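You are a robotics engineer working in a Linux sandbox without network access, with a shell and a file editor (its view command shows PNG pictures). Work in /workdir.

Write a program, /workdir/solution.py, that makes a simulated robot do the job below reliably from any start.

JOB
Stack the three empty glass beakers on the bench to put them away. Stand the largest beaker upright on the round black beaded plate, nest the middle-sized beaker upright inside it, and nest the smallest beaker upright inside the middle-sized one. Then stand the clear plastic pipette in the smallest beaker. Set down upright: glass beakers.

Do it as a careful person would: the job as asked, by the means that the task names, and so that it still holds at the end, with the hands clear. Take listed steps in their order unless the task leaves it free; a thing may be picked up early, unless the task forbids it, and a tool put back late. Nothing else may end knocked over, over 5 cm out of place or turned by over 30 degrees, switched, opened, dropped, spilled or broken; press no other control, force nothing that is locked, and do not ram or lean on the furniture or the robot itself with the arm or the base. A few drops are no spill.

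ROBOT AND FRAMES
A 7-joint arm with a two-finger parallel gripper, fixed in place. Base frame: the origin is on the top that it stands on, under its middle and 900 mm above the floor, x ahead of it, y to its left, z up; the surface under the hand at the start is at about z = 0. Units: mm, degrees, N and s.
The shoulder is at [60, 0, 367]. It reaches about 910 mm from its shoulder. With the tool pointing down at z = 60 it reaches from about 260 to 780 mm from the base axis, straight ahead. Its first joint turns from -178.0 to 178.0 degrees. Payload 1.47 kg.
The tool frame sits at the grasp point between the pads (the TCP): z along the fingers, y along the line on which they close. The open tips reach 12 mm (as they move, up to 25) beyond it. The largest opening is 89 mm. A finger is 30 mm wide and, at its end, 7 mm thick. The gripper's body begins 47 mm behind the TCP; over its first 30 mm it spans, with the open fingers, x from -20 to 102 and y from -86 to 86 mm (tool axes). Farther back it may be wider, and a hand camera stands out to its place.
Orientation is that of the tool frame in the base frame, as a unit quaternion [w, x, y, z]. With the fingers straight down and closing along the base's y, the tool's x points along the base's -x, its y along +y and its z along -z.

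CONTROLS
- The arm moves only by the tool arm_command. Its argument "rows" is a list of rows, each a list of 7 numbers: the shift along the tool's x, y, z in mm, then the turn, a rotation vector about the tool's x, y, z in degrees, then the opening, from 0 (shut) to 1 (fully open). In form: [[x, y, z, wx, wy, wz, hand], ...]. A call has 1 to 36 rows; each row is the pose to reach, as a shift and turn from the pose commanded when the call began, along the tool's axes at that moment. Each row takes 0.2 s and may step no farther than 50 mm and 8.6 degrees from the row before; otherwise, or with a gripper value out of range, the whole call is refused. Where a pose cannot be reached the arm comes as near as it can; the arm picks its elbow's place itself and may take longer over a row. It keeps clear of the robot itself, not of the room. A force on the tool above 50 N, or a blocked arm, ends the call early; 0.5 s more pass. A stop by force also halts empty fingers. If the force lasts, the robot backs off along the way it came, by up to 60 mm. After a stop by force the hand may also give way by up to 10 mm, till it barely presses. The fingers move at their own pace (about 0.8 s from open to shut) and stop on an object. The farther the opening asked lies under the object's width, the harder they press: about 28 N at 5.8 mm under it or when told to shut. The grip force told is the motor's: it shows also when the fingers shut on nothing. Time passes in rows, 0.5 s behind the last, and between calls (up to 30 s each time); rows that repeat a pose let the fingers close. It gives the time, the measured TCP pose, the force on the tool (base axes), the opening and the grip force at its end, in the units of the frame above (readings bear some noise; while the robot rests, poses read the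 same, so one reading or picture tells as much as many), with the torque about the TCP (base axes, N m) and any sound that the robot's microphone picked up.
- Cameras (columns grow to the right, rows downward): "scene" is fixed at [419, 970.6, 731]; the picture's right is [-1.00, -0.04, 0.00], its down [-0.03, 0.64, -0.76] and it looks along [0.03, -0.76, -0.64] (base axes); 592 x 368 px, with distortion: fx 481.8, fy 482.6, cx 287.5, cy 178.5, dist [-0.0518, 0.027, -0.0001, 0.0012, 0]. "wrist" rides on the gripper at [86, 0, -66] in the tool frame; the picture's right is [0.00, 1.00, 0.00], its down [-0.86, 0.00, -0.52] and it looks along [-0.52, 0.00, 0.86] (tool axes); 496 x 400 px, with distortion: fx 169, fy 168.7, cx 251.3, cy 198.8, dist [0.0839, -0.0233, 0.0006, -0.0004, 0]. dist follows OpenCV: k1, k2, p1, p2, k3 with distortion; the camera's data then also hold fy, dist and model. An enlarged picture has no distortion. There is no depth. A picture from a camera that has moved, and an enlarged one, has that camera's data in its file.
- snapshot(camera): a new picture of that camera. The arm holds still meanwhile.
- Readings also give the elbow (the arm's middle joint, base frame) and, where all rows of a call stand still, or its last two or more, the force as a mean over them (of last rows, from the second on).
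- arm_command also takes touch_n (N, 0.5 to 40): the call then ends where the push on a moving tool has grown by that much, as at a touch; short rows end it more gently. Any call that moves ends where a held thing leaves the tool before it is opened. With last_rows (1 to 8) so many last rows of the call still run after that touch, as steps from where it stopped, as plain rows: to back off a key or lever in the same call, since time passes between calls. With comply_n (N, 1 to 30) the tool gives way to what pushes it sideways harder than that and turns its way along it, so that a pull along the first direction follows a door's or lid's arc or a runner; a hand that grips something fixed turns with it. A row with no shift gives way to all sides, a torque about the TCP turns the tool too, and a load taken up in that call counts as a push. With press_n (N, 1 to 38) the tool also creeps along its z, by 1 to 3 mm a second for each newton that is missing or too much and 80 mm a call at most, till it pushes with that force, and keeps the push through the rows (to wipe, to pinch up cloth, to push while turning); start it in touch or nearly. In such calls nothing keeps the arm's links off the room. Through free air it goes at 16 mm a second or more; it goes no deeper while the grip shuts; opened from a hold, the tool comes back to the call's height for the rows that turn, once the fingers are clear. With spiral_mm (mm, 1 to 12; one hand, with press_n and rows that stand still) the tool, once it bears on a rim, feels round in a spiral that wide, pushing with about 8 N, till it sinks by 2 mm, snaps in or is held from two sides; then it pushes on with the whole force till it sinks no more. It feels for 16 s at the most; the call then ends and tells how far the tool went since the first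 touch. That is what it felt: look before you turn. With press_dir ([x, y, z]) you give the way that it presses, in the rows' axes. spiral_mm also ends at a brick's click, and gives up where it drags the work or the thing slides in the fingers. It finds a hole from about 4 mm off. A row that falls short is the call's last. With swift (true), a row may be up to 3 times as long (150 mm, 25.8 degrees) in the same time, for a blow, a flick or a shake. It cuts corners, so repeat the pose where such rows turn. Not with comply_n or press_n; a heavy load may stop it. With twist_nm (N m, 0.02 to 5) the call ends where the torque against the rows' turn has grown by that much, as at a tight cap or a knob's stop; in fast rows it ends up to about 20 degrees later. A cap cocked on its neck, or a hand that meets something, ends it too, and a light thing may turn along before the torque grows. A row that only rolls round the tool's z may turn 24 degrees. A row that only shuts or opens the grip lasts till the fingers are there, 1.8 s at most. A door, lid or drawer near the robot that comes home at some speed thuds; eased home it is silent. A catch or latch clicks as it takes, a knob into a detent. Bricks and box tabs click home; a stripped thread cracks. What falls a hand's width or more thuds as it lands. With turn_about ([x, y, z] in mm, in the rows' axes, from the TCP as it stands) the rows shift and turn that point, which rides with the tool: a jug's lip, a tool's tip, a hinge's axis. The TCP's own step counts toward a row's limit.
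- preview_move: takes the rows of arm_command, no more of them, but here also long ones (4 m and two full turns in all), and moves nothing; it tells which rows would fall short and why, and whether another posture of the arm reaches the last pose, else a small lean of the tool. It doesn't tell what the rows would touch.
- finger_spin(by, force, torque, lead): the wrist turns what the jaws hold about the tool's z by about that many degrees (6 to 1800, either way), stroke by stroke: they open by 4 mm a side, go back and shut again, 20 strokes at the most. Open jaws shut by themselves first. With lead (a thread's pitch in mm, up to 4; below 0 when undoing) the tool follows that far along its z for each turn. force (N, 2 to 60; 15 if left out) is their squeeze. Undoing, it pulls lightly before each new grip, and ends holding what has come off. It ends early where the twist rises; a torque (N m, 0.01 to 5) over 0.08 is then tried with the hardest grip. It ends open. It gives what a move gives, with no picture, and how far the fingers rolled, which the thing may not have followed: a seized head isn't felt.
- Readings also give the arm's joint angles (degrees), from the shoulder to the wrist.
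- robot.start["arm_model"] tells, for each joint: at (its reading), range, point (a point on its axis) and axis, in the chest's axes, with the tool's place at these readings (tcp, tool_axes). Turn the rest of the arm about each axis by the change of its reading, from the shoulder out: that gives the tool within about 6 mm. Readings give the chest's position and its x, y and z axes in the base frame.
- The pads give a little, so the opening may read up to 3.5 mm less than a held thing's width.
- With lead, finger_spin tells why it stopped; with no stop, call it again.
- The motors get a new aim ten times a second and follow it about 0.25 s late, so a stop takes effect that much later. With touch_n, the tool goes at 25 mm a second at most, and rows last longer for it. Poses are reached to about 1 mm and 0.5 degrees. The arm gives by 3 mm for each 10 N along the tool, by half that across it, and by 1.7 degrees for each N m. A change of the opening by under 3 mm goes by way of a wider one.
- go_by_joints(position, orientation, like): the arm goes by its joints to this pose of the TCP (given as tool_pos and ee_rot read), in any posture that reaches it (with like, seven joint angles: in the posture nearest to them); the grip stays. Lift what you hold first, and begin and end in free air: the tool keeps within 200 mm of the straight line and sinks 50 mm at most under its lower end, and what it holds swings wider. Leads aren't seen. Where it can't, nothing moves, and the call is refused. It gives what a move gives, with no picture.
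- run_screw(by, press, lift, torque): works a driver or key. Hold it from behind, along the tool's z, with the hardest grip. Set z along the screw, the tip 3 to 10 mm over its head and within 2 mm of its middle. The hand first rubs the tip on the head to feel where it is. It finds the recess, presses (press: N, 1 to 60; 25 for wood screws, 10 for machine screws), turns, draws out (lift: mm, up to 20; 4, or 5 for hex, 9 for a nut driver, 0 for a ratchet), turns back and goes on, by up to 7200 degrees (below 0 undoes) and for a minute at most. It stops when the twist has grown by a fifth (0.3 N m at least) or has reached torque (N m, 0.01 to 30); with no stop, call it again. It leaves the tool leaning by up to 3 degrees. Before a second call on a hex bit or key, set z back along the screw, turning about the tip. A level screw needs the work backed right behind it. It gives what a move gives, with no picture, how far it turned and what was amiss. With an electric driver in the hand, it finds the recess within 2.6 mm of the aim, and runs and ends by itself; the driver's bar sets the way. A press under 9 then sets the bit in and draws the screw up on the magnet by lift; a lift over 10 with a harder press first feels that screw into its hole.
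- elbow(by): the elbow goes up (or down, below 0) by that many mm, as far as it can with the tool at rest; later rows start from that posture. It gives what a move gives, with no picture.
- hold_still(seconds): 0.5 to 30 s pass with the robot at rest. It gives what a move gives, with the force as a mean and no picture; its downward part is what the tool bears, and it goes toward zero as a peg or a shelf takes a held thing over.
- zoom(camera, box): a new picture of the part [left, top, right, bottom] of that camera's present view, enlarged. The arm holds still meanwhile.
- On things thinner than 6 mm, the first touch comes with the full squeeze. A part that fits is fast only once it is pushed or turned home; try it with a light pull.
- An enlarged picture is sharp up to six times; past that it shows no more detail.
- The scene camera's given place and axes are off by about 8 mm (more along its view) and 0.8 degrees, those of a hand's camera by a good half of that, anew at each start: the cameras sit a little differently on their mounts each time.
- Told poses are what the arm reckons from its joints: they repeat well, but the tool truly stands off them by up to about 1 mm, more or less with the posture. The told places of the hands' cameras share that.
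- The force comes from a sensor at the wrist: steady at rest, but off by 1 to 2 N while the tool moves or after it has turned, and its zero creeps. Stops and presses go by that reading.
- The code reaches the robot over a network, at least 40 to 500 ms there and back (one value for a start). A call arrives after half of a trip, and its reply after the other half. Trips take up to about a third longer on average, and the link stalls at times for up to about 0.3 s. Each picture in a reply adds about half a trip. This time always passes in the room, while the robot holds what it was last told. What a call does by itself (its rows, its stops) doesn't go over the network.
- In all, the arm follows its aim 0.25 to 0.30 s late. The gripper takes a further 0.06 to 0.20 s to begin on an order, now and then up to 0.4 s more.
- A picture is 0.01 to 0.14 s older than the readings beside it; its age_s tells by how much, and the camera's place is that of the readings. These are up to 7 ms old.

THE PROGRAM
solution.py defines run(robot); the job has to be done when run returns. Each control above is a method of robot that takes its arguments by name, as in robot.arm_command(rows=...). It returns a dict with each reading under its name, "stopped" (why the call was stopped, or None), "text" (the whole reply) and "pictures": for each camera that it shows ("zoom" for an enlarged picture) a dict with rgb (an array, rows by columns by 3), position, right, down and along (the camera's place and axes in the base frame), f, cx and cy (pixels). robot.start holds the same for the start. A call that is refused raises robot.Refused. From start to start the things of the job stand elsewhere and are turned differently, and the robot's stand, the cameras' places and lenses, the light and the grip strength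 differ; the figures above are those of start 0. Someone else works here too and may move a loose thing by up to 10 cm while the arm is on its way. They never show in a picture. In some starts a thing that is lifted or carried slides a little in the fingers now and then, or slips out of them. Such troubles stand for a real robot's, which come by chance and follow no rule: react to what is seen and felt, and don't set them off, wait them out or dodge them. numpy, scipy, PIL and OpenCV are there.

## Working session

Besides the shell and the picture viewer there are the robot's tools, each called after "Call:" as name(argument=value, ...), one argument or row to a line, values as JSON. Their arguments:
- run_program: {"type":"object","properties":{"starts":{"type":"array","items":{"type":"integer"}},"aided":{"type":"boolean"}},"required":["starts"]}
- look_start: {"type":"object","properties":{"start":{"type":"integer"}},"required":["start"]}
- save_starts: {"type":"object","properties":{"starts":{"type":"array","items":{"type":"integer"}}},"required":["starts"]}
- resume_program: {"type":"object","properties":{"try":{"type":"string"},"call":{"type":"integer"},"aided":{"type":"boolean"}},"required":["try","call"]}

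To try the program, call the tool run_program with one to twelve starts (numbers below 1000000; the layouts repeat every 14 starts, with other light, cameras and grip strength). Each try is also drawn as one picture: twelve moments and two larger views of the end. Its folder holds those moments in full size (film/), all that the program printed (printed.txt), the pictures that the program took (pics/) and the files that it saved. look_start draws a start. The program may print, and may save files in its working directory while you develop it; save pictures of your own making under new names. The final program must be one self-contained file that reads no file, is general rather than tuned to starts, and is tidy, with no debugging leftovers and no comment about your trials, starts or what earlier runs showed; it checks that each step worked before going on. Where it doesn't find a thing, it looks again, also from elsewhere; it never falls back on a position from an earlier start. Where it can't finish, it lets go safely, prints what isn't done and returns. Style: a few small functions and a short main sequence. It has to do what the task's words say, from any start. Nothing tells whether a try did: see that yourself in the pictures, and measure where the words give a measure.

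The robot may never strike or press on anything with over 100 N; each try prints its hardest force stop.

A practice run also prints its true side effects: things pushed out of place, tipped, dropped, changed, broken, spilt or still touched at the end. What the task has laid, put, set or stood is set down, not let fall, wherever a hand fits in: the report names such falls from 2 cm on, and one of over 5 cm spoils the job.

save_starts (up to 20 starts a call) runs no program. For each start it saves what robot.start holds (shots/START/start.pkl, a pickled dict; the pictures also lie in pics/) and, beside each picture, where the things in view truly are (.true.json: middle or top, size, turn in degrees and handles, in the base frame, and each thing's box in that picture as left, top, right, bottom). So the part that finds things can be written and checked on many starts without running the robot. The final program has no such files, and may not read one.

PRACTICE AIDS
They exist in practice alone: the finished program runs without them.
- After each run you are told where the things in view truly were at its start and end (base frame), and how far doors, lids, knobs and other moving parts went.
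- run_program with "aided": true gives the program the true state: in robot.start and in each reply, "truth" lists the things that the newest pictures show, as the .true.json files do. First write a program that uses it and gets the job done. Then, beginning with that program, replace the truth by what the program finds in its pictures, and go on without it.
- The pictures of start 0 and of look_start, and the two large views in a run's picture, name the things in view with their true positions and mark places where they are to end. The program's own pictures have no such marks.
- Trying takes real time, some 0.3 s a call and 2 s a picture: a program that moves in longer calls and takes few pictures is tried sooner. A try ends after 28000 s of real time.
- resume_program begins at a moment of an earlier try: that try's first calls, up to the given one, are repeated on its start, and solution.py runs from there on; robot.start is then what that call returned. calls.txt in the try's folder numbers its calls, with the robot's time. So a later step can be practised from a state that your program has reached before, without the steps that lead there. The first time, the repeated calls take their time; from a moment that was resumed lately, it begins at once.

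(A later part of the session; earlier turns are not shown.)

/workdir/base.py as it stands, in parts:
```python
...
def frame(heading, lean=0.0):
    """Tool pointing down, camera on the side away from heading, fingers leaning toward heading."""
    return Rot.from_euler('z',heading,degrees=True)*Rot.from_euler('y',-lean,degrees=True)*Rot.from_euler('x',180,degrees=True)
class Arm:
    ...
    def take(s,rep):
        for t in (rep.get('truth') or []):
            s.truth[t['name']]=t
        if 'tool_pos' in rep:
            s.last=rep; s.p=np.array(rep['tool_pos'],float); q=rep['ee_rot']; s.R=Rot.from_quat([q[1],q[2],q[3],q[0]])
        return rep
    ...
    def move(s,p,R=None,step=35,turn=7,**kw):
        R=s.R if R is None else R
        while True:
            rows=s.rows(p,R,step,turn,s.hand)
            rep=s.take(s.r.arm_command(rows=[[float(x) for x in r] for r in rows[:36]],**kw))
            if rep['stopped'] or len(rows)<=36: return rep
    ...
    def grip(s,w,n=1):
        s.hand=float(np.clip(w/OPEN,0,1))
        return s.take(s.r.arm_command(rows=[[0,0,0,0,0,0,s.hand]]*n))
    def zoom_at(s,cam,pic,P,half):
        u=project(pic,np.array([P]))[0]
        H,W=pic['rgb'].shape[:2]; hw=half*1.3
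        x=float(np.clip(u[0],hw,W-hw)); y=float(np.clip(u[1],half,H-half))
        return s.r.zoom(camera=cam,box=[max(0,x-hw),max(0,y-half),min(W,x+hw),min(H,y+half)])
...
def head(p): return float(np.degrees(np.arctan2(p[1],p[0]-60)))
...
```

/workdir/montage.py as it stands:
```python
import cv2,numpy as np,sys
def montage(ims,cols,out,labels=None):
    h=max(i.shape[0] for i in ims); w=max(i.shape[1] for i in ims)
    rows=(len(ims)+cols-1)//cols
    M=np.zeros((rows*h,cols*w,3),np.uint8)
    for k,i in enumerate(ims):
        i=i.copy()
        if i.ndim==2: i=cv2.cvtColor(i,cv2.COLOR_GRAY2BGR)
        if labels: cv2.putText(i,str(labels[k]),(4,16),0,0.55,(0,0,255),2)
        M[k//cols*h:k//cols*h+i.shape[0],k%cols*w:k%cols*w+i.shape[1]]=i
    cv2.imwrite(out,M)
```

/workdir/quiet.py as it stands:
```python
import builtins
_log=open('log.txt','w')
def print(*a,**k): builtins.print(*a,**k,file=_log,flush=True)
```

Call:
run_program(
  starts=[1,2,3,5,6,7,8,9],
  aided=true,
)

```text
start 1: the program ran to its end; ended at 129 s after 115 calls; force stops 0; side effects: none; picture: runs/006_start1/film.png
truly, at the start (base frame, mm): large glass beaker middle [600.0, 528.0, 48.0], turned -66.0 degrees; beaded black coaster middle [400.0, 361.0, 11.0], turned 87.0 degrees; glass beaker middle [773.0, 352.0, 37.0], turned 90.0 degrees; small glass beaker middle [498.0, 450.0, 30.0], turned 145.0 degrees; short plastic pipette middle [348.0, 123.0, 5.0], turned 132.0 degrees; magnetic stir bar middle [487.0, 218.0, 4.0], turned -25.0 degrees; stirrer speed dial middle [436.0, 48.0, 57.0], turned to 0.0 degrees (shut 0.0, open 270.0); scale tare button middle [629.0, 199.0, 19.0], slid to -0.0 (shut 0.0, open 2.0)
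truly, at the end (base frame, mm): large glass beaker middle [400.0, 362.0, 55.0], turned -63.0 degrees; beaded black coaster middle [400.0, 361.0, 11.0], turned 87.0 degrees; glass beaker middle [399.0, 362.0, 48.0], turned 111.0 degrees; small glass beaker middle [498.0, 450.0, 30.0], turned 145.0 degrees; short plastic pipette middle [475.0, 471.0, 80.0], turned -155.0 degrees; magnetic stir bar middle [487.0, 218.0, 4.0], turned -25.0 degrees; scale tare button middle [629.0, 199.0, 19.0], slid to -0.0 (shut 0.0, open 2.0); stirring rod middle [753.0, 520.0, 3.0], turned 45.0 degrees; scale middle [728.0, 177.0, 9.0], turned -135.0 degrees; stirrer speed dial middle [436.0, 48.0, 57.0], turned to 0.0 degrees (shut 0.0, open 270.0); alcohol dispenser middle [912.0, 333.0, 84.0], turned -135.0 degrees
truly, parts that move: stirrer speed dial turns from 0 (shut) to 270 (open) degrees: 0 at the start, 0 to 0 on the way, 0 at the end; scale tare button slides from 0 (shut) to 2 (open) mm: -0 at the start, -0 to -0 on the way, -0 at the end; alcohol pump slides from 0 (shut) to 13 (open) mm: -0 at the start, -0 to -0 on the way, -0 at the end; atomiser button slides from 0 (shut) to 5 (open) mm: -0 at the start, -0 to -0 on the way, -0 at the end

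start 2: the program ran to its end; ended at 155 s after 137 calls; force stops 0; side effects: none; picture: runs/006_start2/film.png
truly, at the start (base frame, mm): large glass beaker middle [879.0, 72.0, 48.0], turned 32.0 degrees; beaded black coaster middle [410.0, 55.0, 11.0], turned 26.0 degrees; glass beaker middle [826.0, -194.0, 37.0], turned 80.0 degrees; small glass beaker middle [754.0, -70.0, 30.0], turned -19.0 degrees; short plastic pipette middle [233.0, -110.0, 5.0], turned 87.0 degrees; magnetic stir bar middle [398.0, -141.0, 4.0], turned -70.0 degrees
truly, at the end (base frame, mm): large glass beaker middle [410.0, 55.0, 55.0], turned 116.0 degrees; beaded black coaster middle [410.0, 55.0, 11.0], turned 26.0 degrees; glass beaker middle [410.0, 55.0, 48.0], turned 104.0 degrees; small glass beaker middle [410.0, 55.0, 45.0], turned -5.0 degrees; short plastic pipette middle [407.0, 75.0, 89.0], turned 173.0 degrees; magnetic stir bar middle [398.0, -141.0, 4.0], turned -70.0 degrees; stirrer speed dial middle [242.0, -224.0, 57.0], turned to 0.0 degrees (shut 0.0, open 270.0); scale tare button middle [485.0, -254.0, 19.0], slid to -0.0 (shut 0.0, open 2.0); magnetic stirrer middle [280.0, -290.0, 25.0], turned 180.0 degrees
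truly, parts that move: alcohol pump slides from 0 (shut) to 13 (open) mm: -0 at the start, -0 to -0 on the way, -0 at the end; stirrer speed dial turns from 0 (shut) to 270 (open) degrees: 0 at the start, 0 to 0 on the way, 0 at the end; scale tare button slides from 0 (shut) to 2 (open) mm: -0 at the start, -0 to -0 on the way, -0 at the end; atomiser button slides from 0 (shut) to 5 (open) mm: -0 at the start, -0 to -0 on the way, -0 at the end

start 3: the program ran to its end; ended at 143 s after 115 calls; force stops 0; side effects: none; picture: runs/006_start3/film.png
truly, at the start (base frame, mm): large glass beaker middle [743.0, 359.0, 48.0], turned 127.0 degrees; beaded black coaster middle [194.0, 171.0, 11.0], turned -40.0 degrees; glass beaker middle [643.0, 574.0, 37.0], turned 22.0 degrees; small glass beaker middle [497.0, 408.0, 30.0], turned 110.0 degrees; short plastic pipette middle [313.0, 87.0, 5.0], turned 132.0 degrees; stirrer speed dial middle [400.0, 13.0, 57.0], turned to 0.0 degrees (shut 0.0, open 270.0); dropper cap middle [410.0, -184.0, 85.0], turned -135.0 degrees; magnetic stirrer middle [474.0, -7.0, 25.0], turned -135.0 degrees; dropper bottle middle [410.0, -184.0, 64.0], turned -135.0 degrees; dropper cap middle [350.0, -244.0, 85.0], turned -128.0 degrees; magnetic stir bar middle [452.0, 183.0, 4.0], turned -25.0 degrees; unlabelled perfume bottle middle [325.0, -113.0, 36.0], turned -140.0 degrees; scale tare button middle [593.0, 164.0, 19.0], slid to -0.0 (shut 0.0, open 2.0); perfume bottle cap middle [205.0, -106.0, 73.0], turned -130.0 degrees; dropper bottle middle [350.0, -244.0, 64.0], turned -128.0 degrees; magnetic stirrer plug middle [769.0, -133.0, 110.0], turned -135.0 degrees
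truly, at the end (base frame, mm): large glass beaker middle [196.0, 169.0, 55.0], turned -123.0 degrees; beaded black coaster middle [194.0, 171.0, 11.0], turned -40.0 degrees; glass beaker middle [195.0, 169.0, 48.0], turned 29.0 degrees; small glass beaker middle [497.0, 408.0, 30.0], turned 110.0 degrees; short plastic pipette middle [473.0, 429.0, 80.0], turned -159.0 degrees; magnetic stir bar middle [452.0, 183.0, 4.0], turned -25.0 degrees; stirring rod middle [718.0, 485.0, 3.0], turned 45.0 degrees; scale tare button middle [593.0, 164.0, 19.0], slid to -0.0 (shut 0.0, open 2.0); alcohol pump middle [861.0, 313.0, 199.0], slid to -0.0 (shut 0.0, open 13.0); scale middle [693.0, 142.0, 9.0], turned -135.0 degrees; alcohol dispenser middle [877.0, 297.0, 84.0], turned -135.0 degrees; stirrer speed dial middle [400.0, 13.0, 57.0], turned to 0.0 degrees (shut 0.0, open 270.0)
truly, parts that move: stirrer speed dial turns from 0 (shut) to 270 (open) degrees: 0 at the start, 0 to 0 on the way, 0 at the end; scale tare button slides from 0 (shut) to 2 (open) mm: -0 at the start, -0 to -0 on the way, -0 at the end; alcohol pump slides from 0 (shut) to 13 (open) mm: -0 at the start, -0 to -0 on the way, -0 at the end; atomiser button slides from 0 (shut) to 5 (open) mm: -0 at the start, -0 to -0 on the way, -0 at the end

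start 5: the program ran to its end; ended at 154 s after 137 calls; force stops 0; side effects: none; picture: runs/006_start5/film.png
truly, at the start (base frame, mm): large glass beaker middle [588.0, 563.0, 48.0], turned 103.0 degrees; beaded black coaster middle [407.0, 383.0, 11.0], turned -54.0 degrees; glass beaker middle [687.0, 372.0, 37.0], turned -33.0 degrees; small glass beaker middle [477.0, 542.0, 30.0], turned -165.0 degrees; short plastic pipette middle [313.0, 87.0, 5.0], turned 132.0 degrees
truly, at the end (base frame, mm): large glass beaker middle [405.0, 383.0, 55.0], turned 104.0 degrees; beaded black coaster middle [407.0, 383.0, 11.0], turned -54.0 degrees; glass beaker middle [403.0, 382.0, 48.0], turned -17.0 degrees; small glass beaker middle [402.0, 382.0, 45.0], turned -170.0 degrees; short plastic pipette middle [389.0, 397.0, 89.0], turned -142.0 degrees; magnetic stir bar middle [452.0, 182.0, 4.0], turned -25.0 degrees; scale tare button middle [593.0, 163.0, 19.0], slid to -0.0 (shut 0.0, open 2.0); stirring rod middle [718.0, 484.0, 3.0], turned 45.0 degrees; stirrer speed dial middle [400.0, 13.0, 57.0], turned to 0.0 degrees (shut 0.0, open 270.0); scale middle [693.0, 141.0, 9.0], turned -135.0 degrees; magnetic stirrer middle [474.0, -7.0, 25.0], turned -135.0 degrees
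truly, parts that move: alcohol pump slides from 0 (shut) to 13 (open) mm: -0 at the start, -0 to -0 on the way, -0 at the end; scale tare button slides from 0 (shut) to 2 (open) mm: -0 at the start, -0 to -0 on the way, -0 at the end; stirrer speed dial turns from 0 (shut) to 270 (open) degrees: 0 at the start, 0 to 0 on the way, 0 at the end; atomiser button slides from 0 (shut) to 5 (open) mm: -0 at the start, -0 to -0 on the way, -0 at the end

start 6: the program ran to its end; ended at 141 s after 93 calls; force stops 0; side effects: none; picture: runs/006_start6/film.png
truly, at the start (base frame, mm): large glass beaker middle [558.0, 651.0, 48.0], turned 31.0 degrees; beaded black coaster middle [294.0, 341.0, 11.0], turned -86.0 degrees; glass beaker middle [426.0, 159.0, 37.0], turned 111.0 degrees; small glass beaker middle [390.0, 477.0, 30.0], turned -80.0 degrees; short plastic pipette middle [242.0, 17.0, 5.0], turned 132.0 degrees
truly, at the end (base frame, mm): large glass beaker middle [294.0, 342.0, 55.0], turned 114.0 degrees; beaded black coaster middle [294.0, 341.0, 11.0], turned -86.0 degrees; glass beaker middle [294.0, 340.0, 48.0], turned 143.0 degrees; small glass beaker middle [294.0, 340.0, 45.0], turned -79.0 degrees; short plastic pipette middle [277.0, 353.0, 88.0], turned -141.0 degrees; magnetic stir bar middle [381.0, 112.0, 4.0], turned -25.0 degrees; scale tare button middle [523.0, 93.0, 19.0], slid to -0.0 (shut 0.0, open 2.0); stirring rod middle [647.0, 414.0, 3.0], turned 45.0 degrees; stirrer speed dial middle [330.0, -58.0, 57.0], turned to 0.0 degrees (shut 0.0, open 270.0)
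truly, parts that move: alcohol pump slides from 0 (shut) to 13 (open) mm: -0 at the start, -0 to -0 on the way, -0 at the end; stirrer speed dial turns from 0 (shut) to 270 (open) degrees: 0 at the start, 0 to 0 on the way, 0 at the end; scale tare button slides from 0 (shut) to 2 (open) mm: -0 at the start, -0 to -0 on the way, -0 at the end; atomiser button slides from 0 (shut) to 5 (open) mm: -0 at the start, -0 to -0 on the way, -0 at the end

start 7: the program ran to its end; ended at 150 s after 121 calls; force stops 0; side effects: none; picture: runs/006_start7/film.png
truly, at the start (base frame, mm): large glass beaker middle [808.0, -257.0, 48.0], turned -34.0 degrees; beaded black coaster middle [426.0, -9.0, 11.0], turned -56.0 degrees; glass beaker middle [529.0, -188.0, 37.0], turned 17.0 degrees; small glass beaker middle [883.0, -68.0, 30.0], turned -159.0 degrees; short plastic pipette middle [283.0, -160.0, 5.0], turned 87.0 degrees; dropper cap middle [160.0, -420.0, 85.0], turned 180.0 degrees; dropper cap middle [75.0, -420.0, 85.0], turned -173.0 degrees; dropper bottle middle [160.0, -420.0, 64.0], turned 180.0 degrees; stirrer speed dial middle [292.0, -274.0, 57.0], turned to 0.0 degrees (shut 0.0, open 270.0); magnetic stirrer middle [330.0, -340.0, 25.0], turned 180.0 degrees; dropper cap middle [-10.0, -420.0, 85.0], turned -166.0 degrees; dropper bottle middle [75.0, -420.0, 64.0], turned -173.0 degrees; magnetic stirrer plug middle [450.0, -638.0, 110.0], turned 180.0 degrees; unlabelled perfume bottle middle [150.0, -310.0, 36.0], turned 175.0 degrees; perfume bottle cap middle [70.0, -220.0, 73.0], turned -175.0 degrees; magnetic stirrer cord middle [413.0, -547.0, 15.0]
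truly, at the end (base frame, mm): large glass beaker middle [427.0, -9.0, 55.0], turned 63.0 degrees; beaded black coaster middle [426.0, -9.0, 11.0], turned -56.0 degrees; glass beaker middle [426.0, -8.0, 48.0], turned 44.0 degrees; small glass beaker middle [426.0, -9.0, 45.0], turned -156.0 degrees; short plastic pipette middle [425.0, 12.0, 88.0], turned 145.0 degrees; magnetic stir bar middle [448.0, -191.0, 4.0], turned -70.0 degrees; stirrer speed dial middle [292.0, -274.0, 57.0], turned to 0.0 degrees (shut 0.0, open 270.0); scale tare button middle [535.0, -304.0, 19.0], slid to -0.0 (shut 0.0, open 2.0); magnetic stirrer middle [330.0, -340.0, 25.0], turned 180.0 degrees; perfume bottle cap middle [70.0, -220.0, 73.0], turned -175.0 degrees; unlabelled perfume bottle middle [150.0, -310.0, 36.0], turned 175.0 degrees
truly, parts that move: stirrer speed dial turns from 0 (shut) to 270 (open) degrees: 0 at the start, 0 to 0 on the way, 0 at the end; atomiser button slides from 0 (shut) to 5 (open) mm: -0 at the start, -0 to -0 on the way, -0 at the end; alcohol pump slides from 0 (shut) to 13 (open) mm: -0 at the start, -0 to -0 on the way, -0 at the end; scale tare button slides from 0 (shut) to 2 (open) mm: -0 at the start, -0 to -0 on the way, -0 at the end

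start 8: the program ran to its end; ended at 126 s after 115 calls; force stops 0; side effects: beaker spare tipped; rod was pushed out of place; picture: runs/006_start8/film.png
truly, at the start (base frame, mm): large glass beaker middle [690.0, 38.0, 48.0], turned -144.0 degrees; beaded black coaster middle [272.0, -49.0, 11.0], turned -89.0 degrees; glass beaker middle [827.0, -220.0, 37.0], turned -146.0 degrees; small glass beaker middle [536.0, 50.0, 30.0], turned 93.0 degrees; short plastic pipette middle [183.0, -160.0, 5.0], turned 87.0 degrees
truly, at the end (base frame, mm): large glass beaker middle [273.0, -50.0, 55.0], turned -159.0 degrees; beaded black coaster middle [272.0, -49.0, 11.0], turned -89.0 degrees; glass beaker middle [783.0, -217.0, 37.0], turned -159.0 degrees; small glass beaker middle [551.0, -80.0, 21.0], turned 5.0 degrees; short plastic pipette middle [334.0, -30.0, 5.0], turned 24.0 degrees; stirring rod middle [750.0, -170.0, 3.0], turned 0.0 degrees; magnetic stir bar middle [348.0, -191.0, 4.0], turned -70.0 degrees; scale tare button middle [435.0, -304.0, 19.0], slid to -0.0 (shut 0.0, open 2.0); alcohol pump middle [730.0, -388.0, 199.0], slid to -0.0 (shut 0.0, open 13.0); scale middle [490.0, -390.0, 9.0], turned 180.0 degrees; alcohol dispenser middle [730.0, -410.0, 84.0], turned 180.0 degrees; stirrer speed dial middle [192.0, -274.0, 57.0], turned to 0.0 degrees (shut 0.0, open 270.0)
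truly, parts that move: alcohol pump slides from 0 (shut) to 13 (open) mm: -0 at the start, -0 to -0 on the way, -0 at the end; scale tare button slides from 0 (shut) to 2 (open) mm: -0 at the start, -0 to -0 on the way, -0 at the end; stirrer speed dial turns from 0 (shut) to 270 (open) degrees: 0 at the start, 0 to 0 on the way, 0 at the end; atomiser button slides from 0 (shut) to 5 (open) mm: -0 at the start, -0 to -0 on the way, -0 at the end

start 9: the program ran to its end; ended at 160 s after 115 calls; force stops 0; side effects: none; picture: runs/006_start9/film.png
truly, at the start (base frame, mm): large glass beaker middle [513.0, -631.0, 48.0], turned 178.0 degrees; beaded black coaster middle [231.0, -242.0, 11.0], turned -96.0 degrees; glass beaker middle [156.0, -728.0, 37.0], turned -153.0 degrees; small glass beaker middle [298.0, -504.0, 30.0], turned 179.0 degrees; magnetic stir bar middle [112.0, -381.0, 4.0], turned -115.0 degrees
truly, at the end (base frame, mm): large glass beaker middle [231.0, -243.0, 55.0], turned -104.0 degrees; beaded black coaster middle [231.0, -242.0, 11.0], turned -96.0 degrees; glass beaker middle [229.0, -240.0, 48.0], turned -129.0 degrees; small glass beaker middle [229.0, -240.0, 45.0], turned -170.0 degrees; short plastic pipette middle [246.0, -228.0, 88.0], turned 96.0 degrees; magnetic stir bar middle [112.0, -381.0, 4.0], turned -115.0 degrees; stirrer speed dial middle [-58.0, -330.0, 57.0], turned to 0.0 degrees (shut 0.0, open 270.0); scale tare button middle [93.0, -523.0, 19.0], slid to -0.0 (shut 0.0, open 2.0); magnetic stirrer middle [-78.0, -403.0, 25.0], turned 135.0 degrees; perfume bottle cap middle [-177.0, -134.0, 73.0], turned 140.0 degrees; unlabelled perfume bottle middle [-184.0,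 -255.0, 36.0], turned 130.0 degrees
truly, parts that move: alcohol pump slides from 0 (shut) to 13 (open) mm: -0 at the start, -0 to -0 on the way, -0 at the end; scale tare button slides from 0 (shut) to 2 (open) mm: -0 at the start, -0 to -0 on the way, -0 at the end; stirrer speed dial turns from 0 (shut) to 270 (open) degrees: 0 at the start, 0 to 0 on the way, 0 at the end; atomiser button slides from 0 (shut) to 5 (open) mm: -0 at the start, -0 to -0 on the way, -0 at the end
```

```bash
cd /workdir; for s in 1 3; do echo == $s; grep -A7 'S pre' runs/006_start$s/log.txt; done; echo == 8; sed -n '18,50p' runs/006_start8/log.txt | cut -c1-130; grep -h '!!' runs/006*/log.txt; grep -h spread runs/00[56]*/log.txt
```

```text
== 1
  S pre 81.2 [498.0, 450.0, 30.0] 0 rel [ 26.  53. 177.] w 0.0 [-0.4, 0.3, 0.4]
in 82.7 [456.2, 412.5, 197.4] [0.1, 0.4, -0.3] [-0.07, 0.02, 0.0] 0.0 20.9 
spread 84.2 [456.1, 412.6, 197.5] [0.0, 0.1, -0.4] [-0.02, -0.01, 0.0] 12.0 0.0 
  S lift 85.2 [498.0, 450.0, 30.0] 0 rel [ 23.  48. 163.] w 12.0 [0.4, -0.1, 0.0]
  S lift2 86.2 [498.0, 450.0, 30.0] 0 rel [ 23.  47. 163.] w 12.0 [0.1, 0.2, 0.2]
  M  86.2 [399.0, 362.0, 48.0] 0 rel [-34. -73. 143.] w 12.0 [0.1, 0.2, 0.2]
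  S over 88.1 [498.0, 450.0, 30.0] 0 rel [ 55. 120. 157.] w 12.0 [-0.2, 0.2, 0.2]
put 93.7 [399.6, 361.9, 75.3] [0.6, -0.4, 0.8] [0.06, 0.03, 0.0] 11.5 0.1 stopped in row 4: the force on the tool changed by as much a
== 3
  S pre 91.5 [497.0, 408.0, 30.0] 0 rel [ 11.  24. 159.] w 0.0 [0.0, -0.3, -0.2]
in 93.8 [479.8, 394.0, 157.3] [0.1, 0.2, 0.0] [-0.02, 0.01, 0.0] 0.0 20.4 
spread 95.1 [479.8, 394.0, 157.3] [0.0, 0.1, 0.1] [-0.01, 0.0, -0.01] 12.0 0.1 
  S lift 96.4 [497.0, 408.0, 30.0] 0 rel [  9.  18. 118.] w 12.0 [0.0, 0.1, -0.1]
  S lift2 97.5 [497.0, 408.0, 30.0] 0 rel [  8.  17. 121.] w 12.0 [0.0, 0.2, -0.1]
  M  97.5 [195.0, 169.0, 48.0] 0 rel [-156. -331.   99.] w 12.0 [0.0, 0.2, -0.1]
  S over 101.9 [497.0, 408.0, 30.0] 0 rel [113. 368. 156.] w 12.0 [0.0, -0.1, 0.0]
put 107.5 [195.1, 169.4, 76.3] [0.3, -0.2, 0.3] [0.02, 0.01, 0.01] 12.0 0.1 stopped in row 4: the force on the tool changed by as much a
== 8
  L done 26.7 [273.0, -50.0, 55.0] 0 rel [  0.   0. 165.] w 88.8 [-0.5, -0.1, -0.1]
  M  26.7 [827.0, -220.0, 37.0] 0 rel [578.  44. 187.] w 88.8 [-0.5, -0.1, -0.1]
  M  26.7 [827.0, -220.0, 37.0] 0 rel [578.  44. 187.] w 88.8 [-0.5, -0.1, -0.1]
  M pre 31.8 [827.0, -220.0, 37.0] 0 rel [-38.   1. 128.] w 74.0 [-0.2, -0.2, 0.3]
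in 34.2 [794.4, -214.8, 95.6] [-0.4, -0.3, 2.2] [-0.1, 0.05, -0.03] 74.4 0.9 stopped in row 1: the force on the tool changed by as
  M at 34.2 [788.0, -224.0, 40.0] 10 rel [-42.  10.  37.] w 74.4 [-0.4, -0.3, 2.2]
close 35.7 [796.8, -217.0, 103.9] [-1.0, -2.8, 9.0] [-0.32, 0.04, -0.04] 45.6 3.1 
  M lift 36.9 [802.0, -220.0, 42.0] 27 rel [-51.   1.  32.] w 46.8 [2.2, -7.8, 23.3]
  M lift2 38.4 [783.0, -216.0, 37.0] 1 rel [-66.  11.  75.] w 44.4 [0.0, 0.0, 0.0]
  M over 40.6 [783.0, -217.0, 37.0] 0 rel [ 49. -30. 190.] w 44.4 [0.1, 0.1, -0.2]
  M low 42.0 [783.0, -217.0, 37.0] 0 rel [102. -29. 139.] w 44.4 [-0.2, -0.2, -0.1]
put 43.5 [613.1, -190.1, 44.4] [-0.1, -0.1, -0.1] [0.0, -0.02, 0.01] 44.4 0.0 
  M done 47.6 [783.0, -217.0, 37.0] 0 rel [ 31. -30. 289.] w 74.4 [-0.2, -0.1, -0.4]
  M  47.6 [783.0, -217.0, 37.0] 0 rel [ 31. -30. 289.] w 74.4 [-0.2, -0.1, -0.4]
  M pre 53.9 [783.0, -217.0, 37.0] 0 rel [  0.   7. 138.] w 0.0 [-0.2, 0.0, -0.1]
in 56.6 [771.7, -214.9, 130.4] [0.0, -0.2, 0.1] [0.02, 0.01, 0.0] 0.0 17.0 
spread 58.2 [771.7, -214.8, 130.4] [-0.1, -0.2, -0.2] [0.03, -0.02, 0.0] 20.0 0.1 
  M lift 59.0 [783.0, -217.0, 37.0] 0 rel [ 1.  6. 90.] w 20.0 [0.0, -0.1, -0.2]
  M lift2 60.0 [783.0, -217.0, 37.0] 0 rel [ -0.   2. 108.] w 20.0 [-0.2, 0.0, -0.3]
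  L  60.0 [273.0, -50.0, 55.0] 0 rel [-296. -442.   47.] w 20.0 [-0.2, 0.0, -0.3]
  M over 65.3 [783.0, -217.0, 37.0] 0 rel [225. 487. 163.] w 20.0 [0.0, -0.2, 0.0]
put 72.3 [273.9, -50.1, 80.8] [-0.3, 0.2, 0.0] [0.0, -0.03, 0.0] 20.0 0.0 
  M low 72.3 [783.0, -217.0, 37.0] 0 rel [227. 485.  44.] w 20.0 [-0.3, 0.2, 0.0]
  M done 75.0 [783.0, -217.0, 37.0] 0 rel [227. 486. 185.] w 0.0 [0.4, -0.2, 0.1]
  S  75.0 [536.0, 50.0, 30.0] 0 rel [253. 123. 191.] w 0.0 [0.4, -0.2, 0.1]
  S pre 79.7 [536.0, 50.0, 30.0] 0 rel [ 0.  0. 76.] w 0.0 [0.2, -0.3, 0.0]
in 82.3 [536.4, 49.9, 61.4] [0.0, 0.2, 0.2] [-0.03, 0.01, 0.0] 0.0 16.6 
spread 83.7 [536.3, 50.0, 61.7] [-0.3, -0.2, 0.5] [0.05, -0.03, 0.0] 9.6 0.0 
  S lift 84.9 [535.0, 50.0, 54.0] 0 rel [-0. -0. 31.] w 9.6 [0.3, 0.2, -0.1]
  S lift2 86.6 [536.0, 50.0, 153.0] 0 rel [ 0.  0. 32.] w 9.6 [-0.2, -0.2, -0.5]
  M  86.6 [783.0, -217.0, 37.0] 0 rel [-143.  335.  148.] w 9.6 [-0.2, -0.2, -0.5]
  S over 90.3 [755.0, -187.0, 153.0] 0 rel [-0. -0. 31.] w 9.6 [0.3, 0.1, -0.4]
put 91.6 [756.5, -189.2, 174.7] [0.0, -0.2, -0.2] [0.03, 0.0, 0.0] 10.0 0.1 
spread 63.6 [552.9, 285.3, 75.3] [-0.3, -0.1, 0.8] [0.01, -0.06, -0.01] 18.5 0.1 
spread 84.2 [456.1, 412.6, 197.5] [0.0, 0.1, -0.4] [-0.02, -0.01, 0.0] 12.0 0.0 
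spread 64.0 [533.0, -140.3, 75.3] [0.2, 0.0, 0.5] [0.02, -0.02, 0.0] 18.1 0.0 
spread 111.0 [664.2, -139.7, 62.1] [0.4, -0.1, 0.7] [0.02, 0.0, 0.0] 9.9 0.0 
spread 69.5 [489.7, 221.9, 74.9] [0.0, -0.3, 0.2] [0.06, -0.02, 0.0] 18.0 0.1 
spread 95.1 [479.8, 394.0, 157.3] [0.0, 0.1, 0.1] [-0.01, 0.0, -0.01] 12.0 0.1 
spread 59.6 [610.2, 341.8, 74.6] [0.3, 0.2, 0.3] [-0.01, 0.08, -0.01] 17.6 0.0 
spread 109.8 [609.5, 340.8, 62.2] [0.1, -0.4, 2.7] [0.02, 0.02, 0.01] 9.9 0.0 
spread 52.5 [426.3, 158.5, 74.6] [-0.1, -0.1, 0.3] [0.0, -0.01, 0.02] 18.0 0.0 
spread 82.3 [389.0, 477.3, 61.7] [-0.1, 0.0, 0.3] [0.01, 0.02, -0.01] 9.9 0.1 
spread 48.1 [567.1, -241.0, 75.2] [0.1, 0.1, 0.1] [-0.05, -0.01, 0.0] 18.5 0.1 
spread 100.6 [682.5, -179.4, 62.0] [0.1, 0.1, 0.3] [-0.02, 0.02, 0.0] 10.1 0.1 
spread 58.2 [771.7, -214.8, 130.4] [-0.1, -0.2, -0.2] [0.03, -0.02, 0.0] 20.0 0.1 
spread 83.7 [536.3, 50.0, 61.7] [-0.3, -0.2, 0.5] [0.05, -0.03, 0.0] 9.6 0.0 
spread 79.5 [455.5, -413.3, 75.5] [0.0, -0.2, 0.3] [0.0, 0.02, -0.01] 18.4 0.2 
spread 107.2 [297.4, -504.6, 62.0] [0.4, 0.1, 0.5] [-0.04, 0.01, 0.0] 10.4 0.1 
```

```bash
cd /workdir; sed -n '14,30p' runs/006_start8/calls.txt | tr '\n' ';'; ls runs/006_start8/pics | grep png | head -24 | tr '\n' ' '; python3 -c "
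from montage import *
import glob
f=sorted(glob.glob('runs/006_start8/pics/*wrist.png'))[17:21]
g=sorted(glob.glob('runs/006_start1/film/*'));print(g)
montage([cv2.imread(x) for x in f]+[cv2.resize(cv2.imread(x),(496,330)) for x in g[6:10]],4,'v/a.png',[x.split('/')[-1] for x in f+g[6:10]])"
```

```text
14 11.1 s arm_command;15 11.1 s snapshot;16 12.6 s arm_command;17 14.0 s arm_command;18 14.0 s snapshot;19 15.7 s arm_command;20 15.7 s snapshot;21 15.8 s snapshot;22 20.0 s arm_command;23 20.1 s snapshot;24 21.9 s arm_command;25 21.9 s snapshot;26 23.1 s arm_command;27 24.5 s arm_command;28 25.9 s arm_command;29 26.7 s arm_command;30 26.8 s snapshot;000_scene.png 000_wrist.png 002_wrist.png 003_wrist.png 004_wrist.png 005_wrist.png 006_wrist.png 007_wrist.png 008_wrist.png 009_wrist.png 013_wrist.png 016_wrist.png 020_wrist.png 022_wrist.png 023_wrist.png 026_wrist.png 028_wrist.png 034_wrist.png 035_wrist.png 036_wrist.png 040_wrist.png 043_wrist.png 047_wrist.png 049_wrist.png ['runs/006_start1/film/00_0s.png', 'runs/006_start1/film/01_12s.png', 'runs/006_start1/film/02_24s.png', 'runs/006_start1/film/03_37s.png', 'runs/006_start1/film/04_49s.png', 'runs/006_start1/film/05_62s.png', 'runs/006_start1/film/06_67s.png', 'runs/006_start1/film/07_80s.png', 'runs/006_start1/film/08_94s.png', 'runs/006_start1/film/09_105s.png', 'runs/006_start1/film/10_120s.png', 'runs/006_start1/film/11_129s.png']
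```

View /workdir/v/a.png

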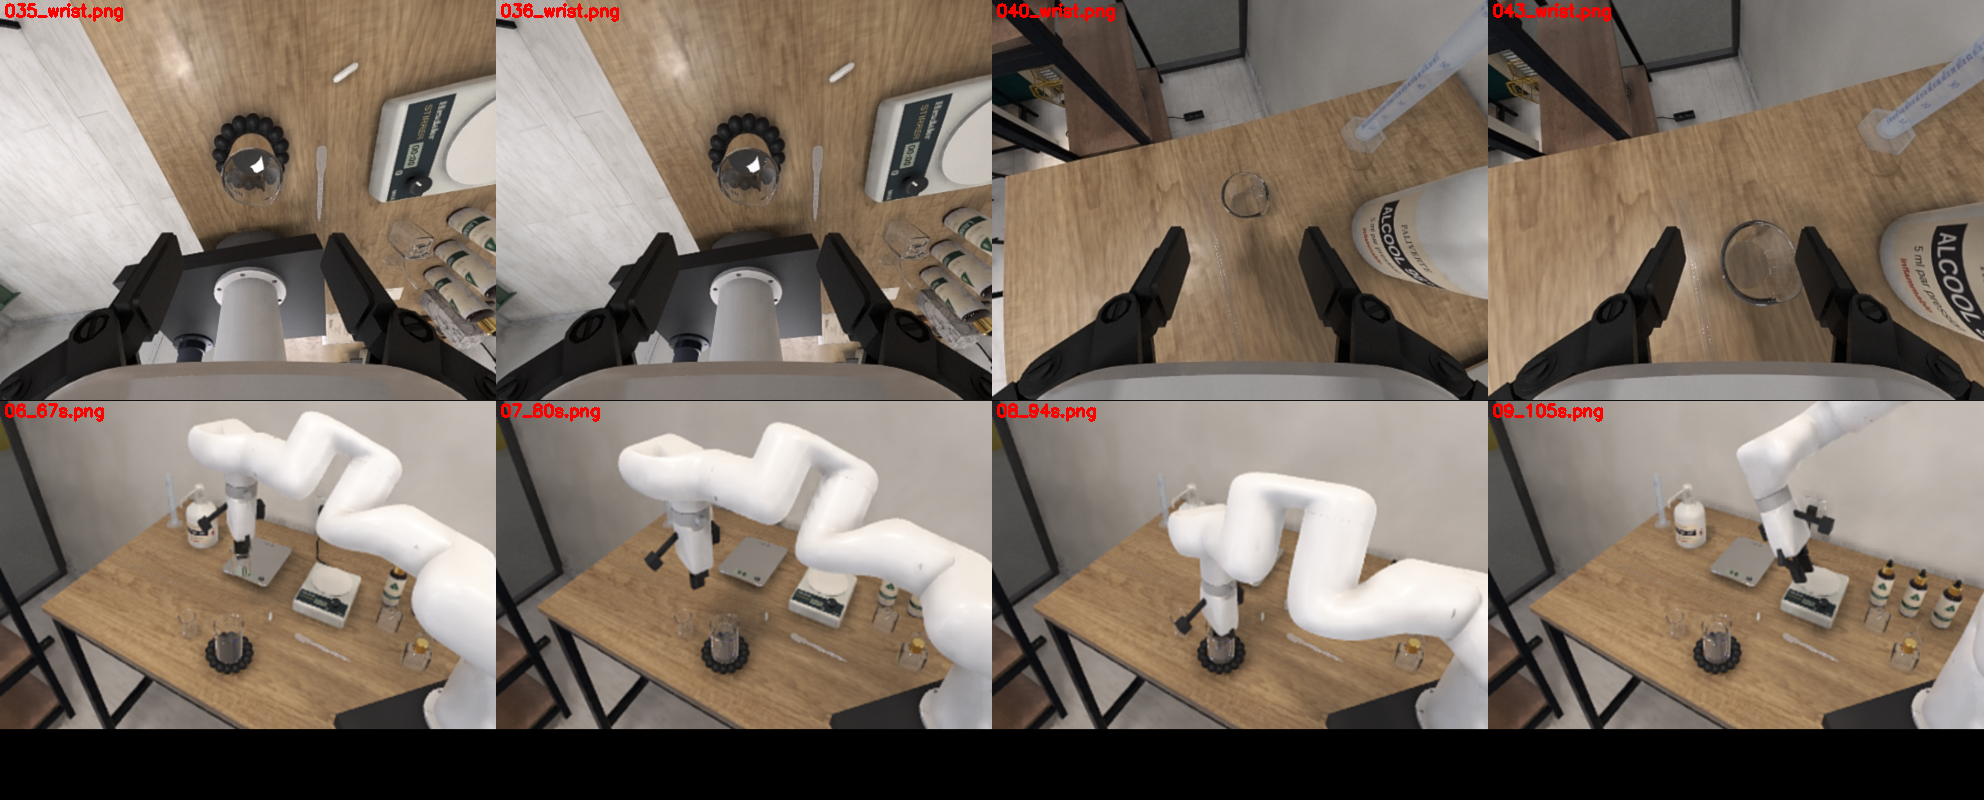

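```bash
cd /workdir
cat > exp.py <<'E'
def run(robot):
    a=Arm(robot)
    def pol(r,h,z): return np.array([60+r*np.cos(np.radians(h)),r*np.sin(np.radians(h)),z])
    def go(r,h,z,yaw,lean,**kw):
        p=pol(r,h,z); R=frame(h+yaw,lean); rep=a.move(p,R,**kw)
        print((r,h,z,yaw,lean),rep['clock'],np.round(rep['joint angles']).astype(int),'err',round(np.linalg.norm(a.p-p),1),round(np.degrees((a.R.inv()*R).magnitude()),1),rep['stopped'] or '')
    def jump(r,h,z,yaw,lean):
        p=pol(r,h,z); R=frame(h+yaw,lean)
        try: rep=a.jump(p,R,-yaw)
        except robot.Refused as e: print('refused',(r,h,z,yaw,lean),e); return
        print('J',(r,h,z,yaw,lean),rep['clock'],np.round(rep['joint angles']).astype(int),'err',round(np.linalg.norm(a.p-p),1),round(np.degrees((a.R.inv()*R).magnitude()),1))
    jump(400,50,350,0,20)
    for x in [(700,55,220,0,45),(790,55,160,0,45),(820,55,140,0,45),(750,55,200,0,45),(600,55,200,0,45),(500,55,200,0,45),(500,55,200,0,0),(500,55,200,60,0),(680,55,200,60,0),(680,55,140,60,0),(300,55,200,60,0),(220,55,200,60,0),(220,55,200,0,0),(600,55,200,0,0),(600,55,200,-120,0),(600,55,200,0,0),(600,55,200,120,0),(400,55,200,0,0),(400,55,200,80,45),(220,55,200,80,45),(400,55,200,0,0),(700,55,200,0,0),(715,55,150,0,0),(760,55,150,0,20),(790,55,150,0,30),(500,55,200,0,30)]: go(*x)
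    for x in [(500,55,200,0,0),(680,55,200,120,0),(680,55,200,-120,0),(400,55,200,80,45),(790,55,150,0,45),(790,55,150,25,45),(220,55,200,0,0)]: jump(*x)
    print(robot.preview_move(rows=[[600,0,0,0,0,0,1]]))
    print(robot.preview_move(rows=[[100,0,0,0,0,0,1]]))
E
cat base.py quiet.py exp.py > solution.py
```

```text
(no output)
```

Call:
run_program(
  starts=[4],
)

```text
start 4: the program ran to its end; ended at 92 s after 36 calls; force stops 0; side effects: none; picture: runs/007_start4/film.png
truly, at the start (base frame, mm): large glass beaker middle [510.0, 346.0, 48.0], turned -38.0 degrees; beaded black coaster middle [330.0, 245.0, 11.0], turned 39.0 degrees; glass beaker middle [584.0, 272.0, 37.0], turned -63.0 degrees; small glass beaker middle [496.0, 176.0, 30.0], turned -174.0 degrees; short plastic pipette middle [277.0, 52.0, 5.0], turned 132.0 degrees
truly, at the end (base frame, mm): large glass beaker middle [510.0, 346.0, 48.0], turned -38.0 degrees; beaded black coaster middle [330.0, 245.0, 11.0], turned 39.0 degrees; glass beaker middle [584.0, 272.0, 37.0], turned -63.0 degrees; stirring rod middle [682.0, 449.0, 3.0], turned 45.0 degrees
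truly, parts that move: stirrer speed dial turns from 0 (shut) to 270 (open) degrees: 0 at the start, 0 to 0 on the way, 0 at the end; scale tare button slides from 0 (shut) to 2 (open) mm: -0 at the start, -0 to -0 on the way, -0 at the end; atomiser button slides from 0 (shut) to 5 (open) mm: -0 at the start, -0 to -0 on the way, -0 at the end
```

```bash
cd /workdir; cat $(ls -d runs/* | tail -1)/log.txt | cut -c1-900
```

```text
J (400, 50, 350, 0, 20) 3.0 [ 11 -35  36 145  30  47 -22] err 0.4 0.2
(700, 55, 220, 0, 45) 6.0 [ 46  37   1 100 -74  -6  68] err 0.9 0.2 
(790, 55, 160, 0, 45) 7.7 [ 40  60  16  74 -62   5  47] err 0.2 0.2 
(820, 55, 140, 0, 45) 8.9 [ 40  70  21  61 -58  10  38] err 1.7 0.2 
(750, 55, 200, 0, 45) 10.4 [ 40  48  11  88 -65   1  54] err 1.3 0.1 
(600, 55, 200, 0, 45) 12.3 [ 90  36 -49 126 -50 -32  60] err 0.7 0.3 
(500, 55, 200, 0, 45) 13.7 [109  31 -65 150 -39 -41  47] err 0.7 0.6 
(500, 55, 200, 0, 0) 16.9 [ 36  17  20 119  -8  46   6] err 0.3 0.4 
(500, 55, 200, 60, 0) 19.4 [ 28  17  28 120 -12  46 -52] err 0.8 0.2 
(680, 55, 200, 60, 0) 21.4 [ 42  53  23  62 -19  69 -51] err 1.6 0.2 
(680, 55, 140, 60, 0) 22.6 [ 42  57  22  65 -21  62 -50] err 0.7 0.1 
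(300, 55, 200, 60, 0) 25.7 [ 28 -23  30 161  17  41 -72] err 2.8 0.3 
(220, 55, 200, 60, 0) 27.3 [ 36 -46  24 174  22  51 -76] err 0.2 0.3 
(220, 55, 200, 0, 0) 29.8 [ 25 -51  38 173  35  56 -25] err 0.3 0.4 
(600, 55, 200, 0, 0) 33.0 [ 22  41  42  92 -31  59  18] err 1.6 0.3 
(600, 55, 200, -120, 0) 37.3 [ 38  34  21  93 -14  55 129] err 0.9 0.2 
(600, 55, 200, 0, 0) 41.7 [ 22  40  42  93 -31  59  19] err 0.9 0.2 
(600, 55, 200, 120, 0) 46.1 [ 10  52  62  91 -48  68 -93] err 0.8 0.1 
(400, 55, 200, 0, 0) 50.5 [-22  -5  77 141   7  40  -5] err 0.5 0.5 
(400, 55, 200, 80, 45) 53.8 [  -6    9   41  138   49   55 -136] err 0.9 0.5 
(220, 55, 200, 80, 45) 55.8 [ -13  -25   31  166   52   75 -154] err 0.9 0.3 
(400, 55, 200, 0, 0) 59.2 [-36 -41  88 137  51  58 -37] err 1.8 0.6 
(700, 55, 200, 0, 0) 61.9 [-102  -69  122   49   53   82  -18] err 1.2 0.2 
(715, 55, 150, 0, 0) 63.1 [-107  -76  124   39   55   81  -15] err 1.9 0.4 
(760, 55, 150, 0, 20) 64.6 [-97 -72 124  61  66  53 -26] err 1.1 0.3 
(790, 55, 150, 0, 30) 65.8 [-97 -74 127  62  72  41 -31] err 1.1 0.4 
(500, 55, 200, 0, 30) 68.5 [-52 -24 114 137  83  14 -64] err 1.6 0.1 
J (500, 55, 200, 0, 0) 71.3 [ 35  16  21 120  -8  45   6] err 0.6 0.3
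J (680, 55, 200, 120, 0) 74.7 [  54   50    2   63   -2   66 -119] err 0.3 0.1
J (680, 55, 200, -120, 0) 80.3 [ 55  50  -1  63   1  66 120] err 0.2 0.2
J (400, 55, 200, 80, 45) 86.3 [   4    8   31  138   50   57 -137] err 0.1 0.2
J (790, 55, 150, 0, 45) 89.1 [ 69  61 -13  73  61   4 -48] err 0.2 0.2
J (790, 55, 150, 25, 45) 90.7 [ 48  59   9  72  53  15 -77] err 0.7 0.3
refused (220, 55, 200, 0, 0) it found no way there; nothing moved
{'stopped': None, 'text': 'would fall short: row 1 (row 1: the arm is stretched; short by 484.0 mm and 0.0 degrees; no clear posture reaches the last pose from here)', 'would fall short': 'row 1 (row 1: the arm is stretched; short by 484.0 mm and 0.0 degrees; no clear posture reaches the last pose from here)', 'pictures': {}}
{'stopped': None, 'text': 'every row is in reach', 'every row is in reach': '', 'pictures': {}}
```

```bash
cd /workdir
cat >> base.py <<'E'
from scipy.optimize import least_squares
def fk(m,q):
    p,R=np.array(m['tcp'],float),np.array(m['tool_axes']).T
    for c,ax,d in list(zip(m['point'],m['axis'],np.radians(q-np.array(m['at']))))[::-1]:
        T=cv2.Rodrigues(np.array(ax)*d)[0]; p=c+T@(p-c); R=T@R
    return p+[0,0,367],R
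def ik(m,p,R):
    h=head(p); x=R.apply([1,0,0]); roll=(h-np.degrees(np.arctan2(x[1],x[0]))+180)%360-180
    lo,hi=np.array(m['range']).T; lo=lo+4; hi=hi-4; lo[3]=30
    M=R.as_matrix()
    def res(q):
        pp,RR=fk(m,q); return np.r_[pp-p,200*(RR-M).ravel(),0.02*q[2],0.005*q[4]]
    s=least_squares(res,np.clip([h,20,0,100,0,50,roll],lo,hi),bounds=(lo,hi))
    return s.x,np.linalg.norm(s.fun[:12])
def pol(r,h,z): return np.array([60+r*np.cos(np.radians(h)),r*np.sin(np.radians(h)),z])
def jump(a,p,R):
    q,e=ik(a.r.start['arm_model'],np.array(p,float),R); w=R.as_quat()
    rep=a.take(a.r.go_by_joints(position=[float(x) for x in p],orientation=[float(w[3]),*map(float,w[:3])],like=[float(x) for x in q]))
    print('jump',np.round(p),q.round(),round(e,1),rep['joint angles'],rep['clock'])
    return rep
E
cat > exp.py <<'E'
import sys; sys.path.insert(0,'/workdir')
NAMES={'L':'large glass beaker','M':'glass beaker','S':'small glass beaker','P':'beaded black coaster','T':'short plastic pipette'}
def run(robot):
    a=Arm(robot); T=a.truth; D=[]; W=robot.start['pictures']['wrist']
    def keep(tag,rep,cam):
        a.take(rep); p=dict(list(rep['pictures'].values())[0]); p['rgb']=cv2.imencode('.png',p['rgb'])[1]
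        p.update(tag=tag,cam=cam,tool=(a.p,a.R.as_matrix()),width=a.last['width']); D.append(p)
    def settle(): a.take(robot.hold_still(seconds=0.5))
    def close(tag,P,mm):
        pic=robot.snapshot(camera='wrist')['pictures']['wrist']
        keep(tag,a.zoom_at('wrist',pic,P,float(np.clip(169*mm/np.linalg.norm(pic['position']-P),34,150))),'wrist')
    for x in (0,178,356):
        for y in (50,222): keep('scene',robot.zoom(camera='scene',box=[x,y-30,x+236,y+146]),'scene')
    P=np.array(T[NAMES['P']]['centre']); h0=head(P)
    for k,(dh,r,z,yaw,lean) in enumerate([(-45,330,380,0,10),(-25,500,350,0,25),(15,500,350,0,25),(25,330,380,0,10)]):
        jump(a,pol(r,h0+dh,z),frame(h0+dh+yaw,lean)); settle()
        keep(f'full{k}',robot.snapshot(camera='wrist'),'wrist')
        for x in (20,158,296):
            for y in (0,85): keep(f'survey{k}',robot.zoom(camera='wrist',box=[x,y,x+180,y+145]),'wrist')
    for yaw in (-100,0,100):
        p=pol(450,h0-10,230); R=frame(h0-10+yaw)
        if yaw==-100: jump(a,p,R)
        else: a.move(p,R)
        settle(); keep('calib',robot.zoom(camera='wrist',box=[148,60,348,221]),'wrist')
    for k in 'LMS':
        t=T[NAMES[k]]; c=np.array(t['centre']); H=t['size'][2]; top=np.array([c[0],c[1],H]); far=np.hypot(c[0]-60,c[1])>690
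        R=frame(head(c),40 if far else 0); z=R.apply([0,0,1]); a.grip(89 if far or k=='L' else 0)
        jump(a,top-z*130+[0,0,40],R); settle(); close(k+'0',top,130)
        a.move(top-z*80+[0,0,20]); settle(); close(k+'1',top,70)
        a.move(top-z*45+[0,0,10 if far else 0]); settle(); close(k+'2',top,60)
        a.move(top-z*130+[0,0,100])
    a.grip(30)
    jump(a,[P[0],P[1],260],frame(h0,15)); settle(); close('P0',P,130)
    t=T[NAMES['T']]; c=np.array(t['centre']); an=t['yaw']-90; u=np.array([np.cos(np.radians(an)),np.sin(np.radians(an)),0])
    R=frame(an+180,30); z=R.apply([0,0,1]); g=c+u*52-z*15; g[2]=31
    jump(a,g+[0,0,180],R); settle(); close('T0',c,130)
    a.move(g+[0,0,40]); settle(); close('T1',c,90)
    pickle.dump(dict(D=D,T=T,start=robot.start),open('data.pkl','wb'))
E
cat base.py quiet.py exp.py > solution.py; df -h /workdir | tail -1
```

```text
/dev/vda        252G  1.6G   80G   2% /
```

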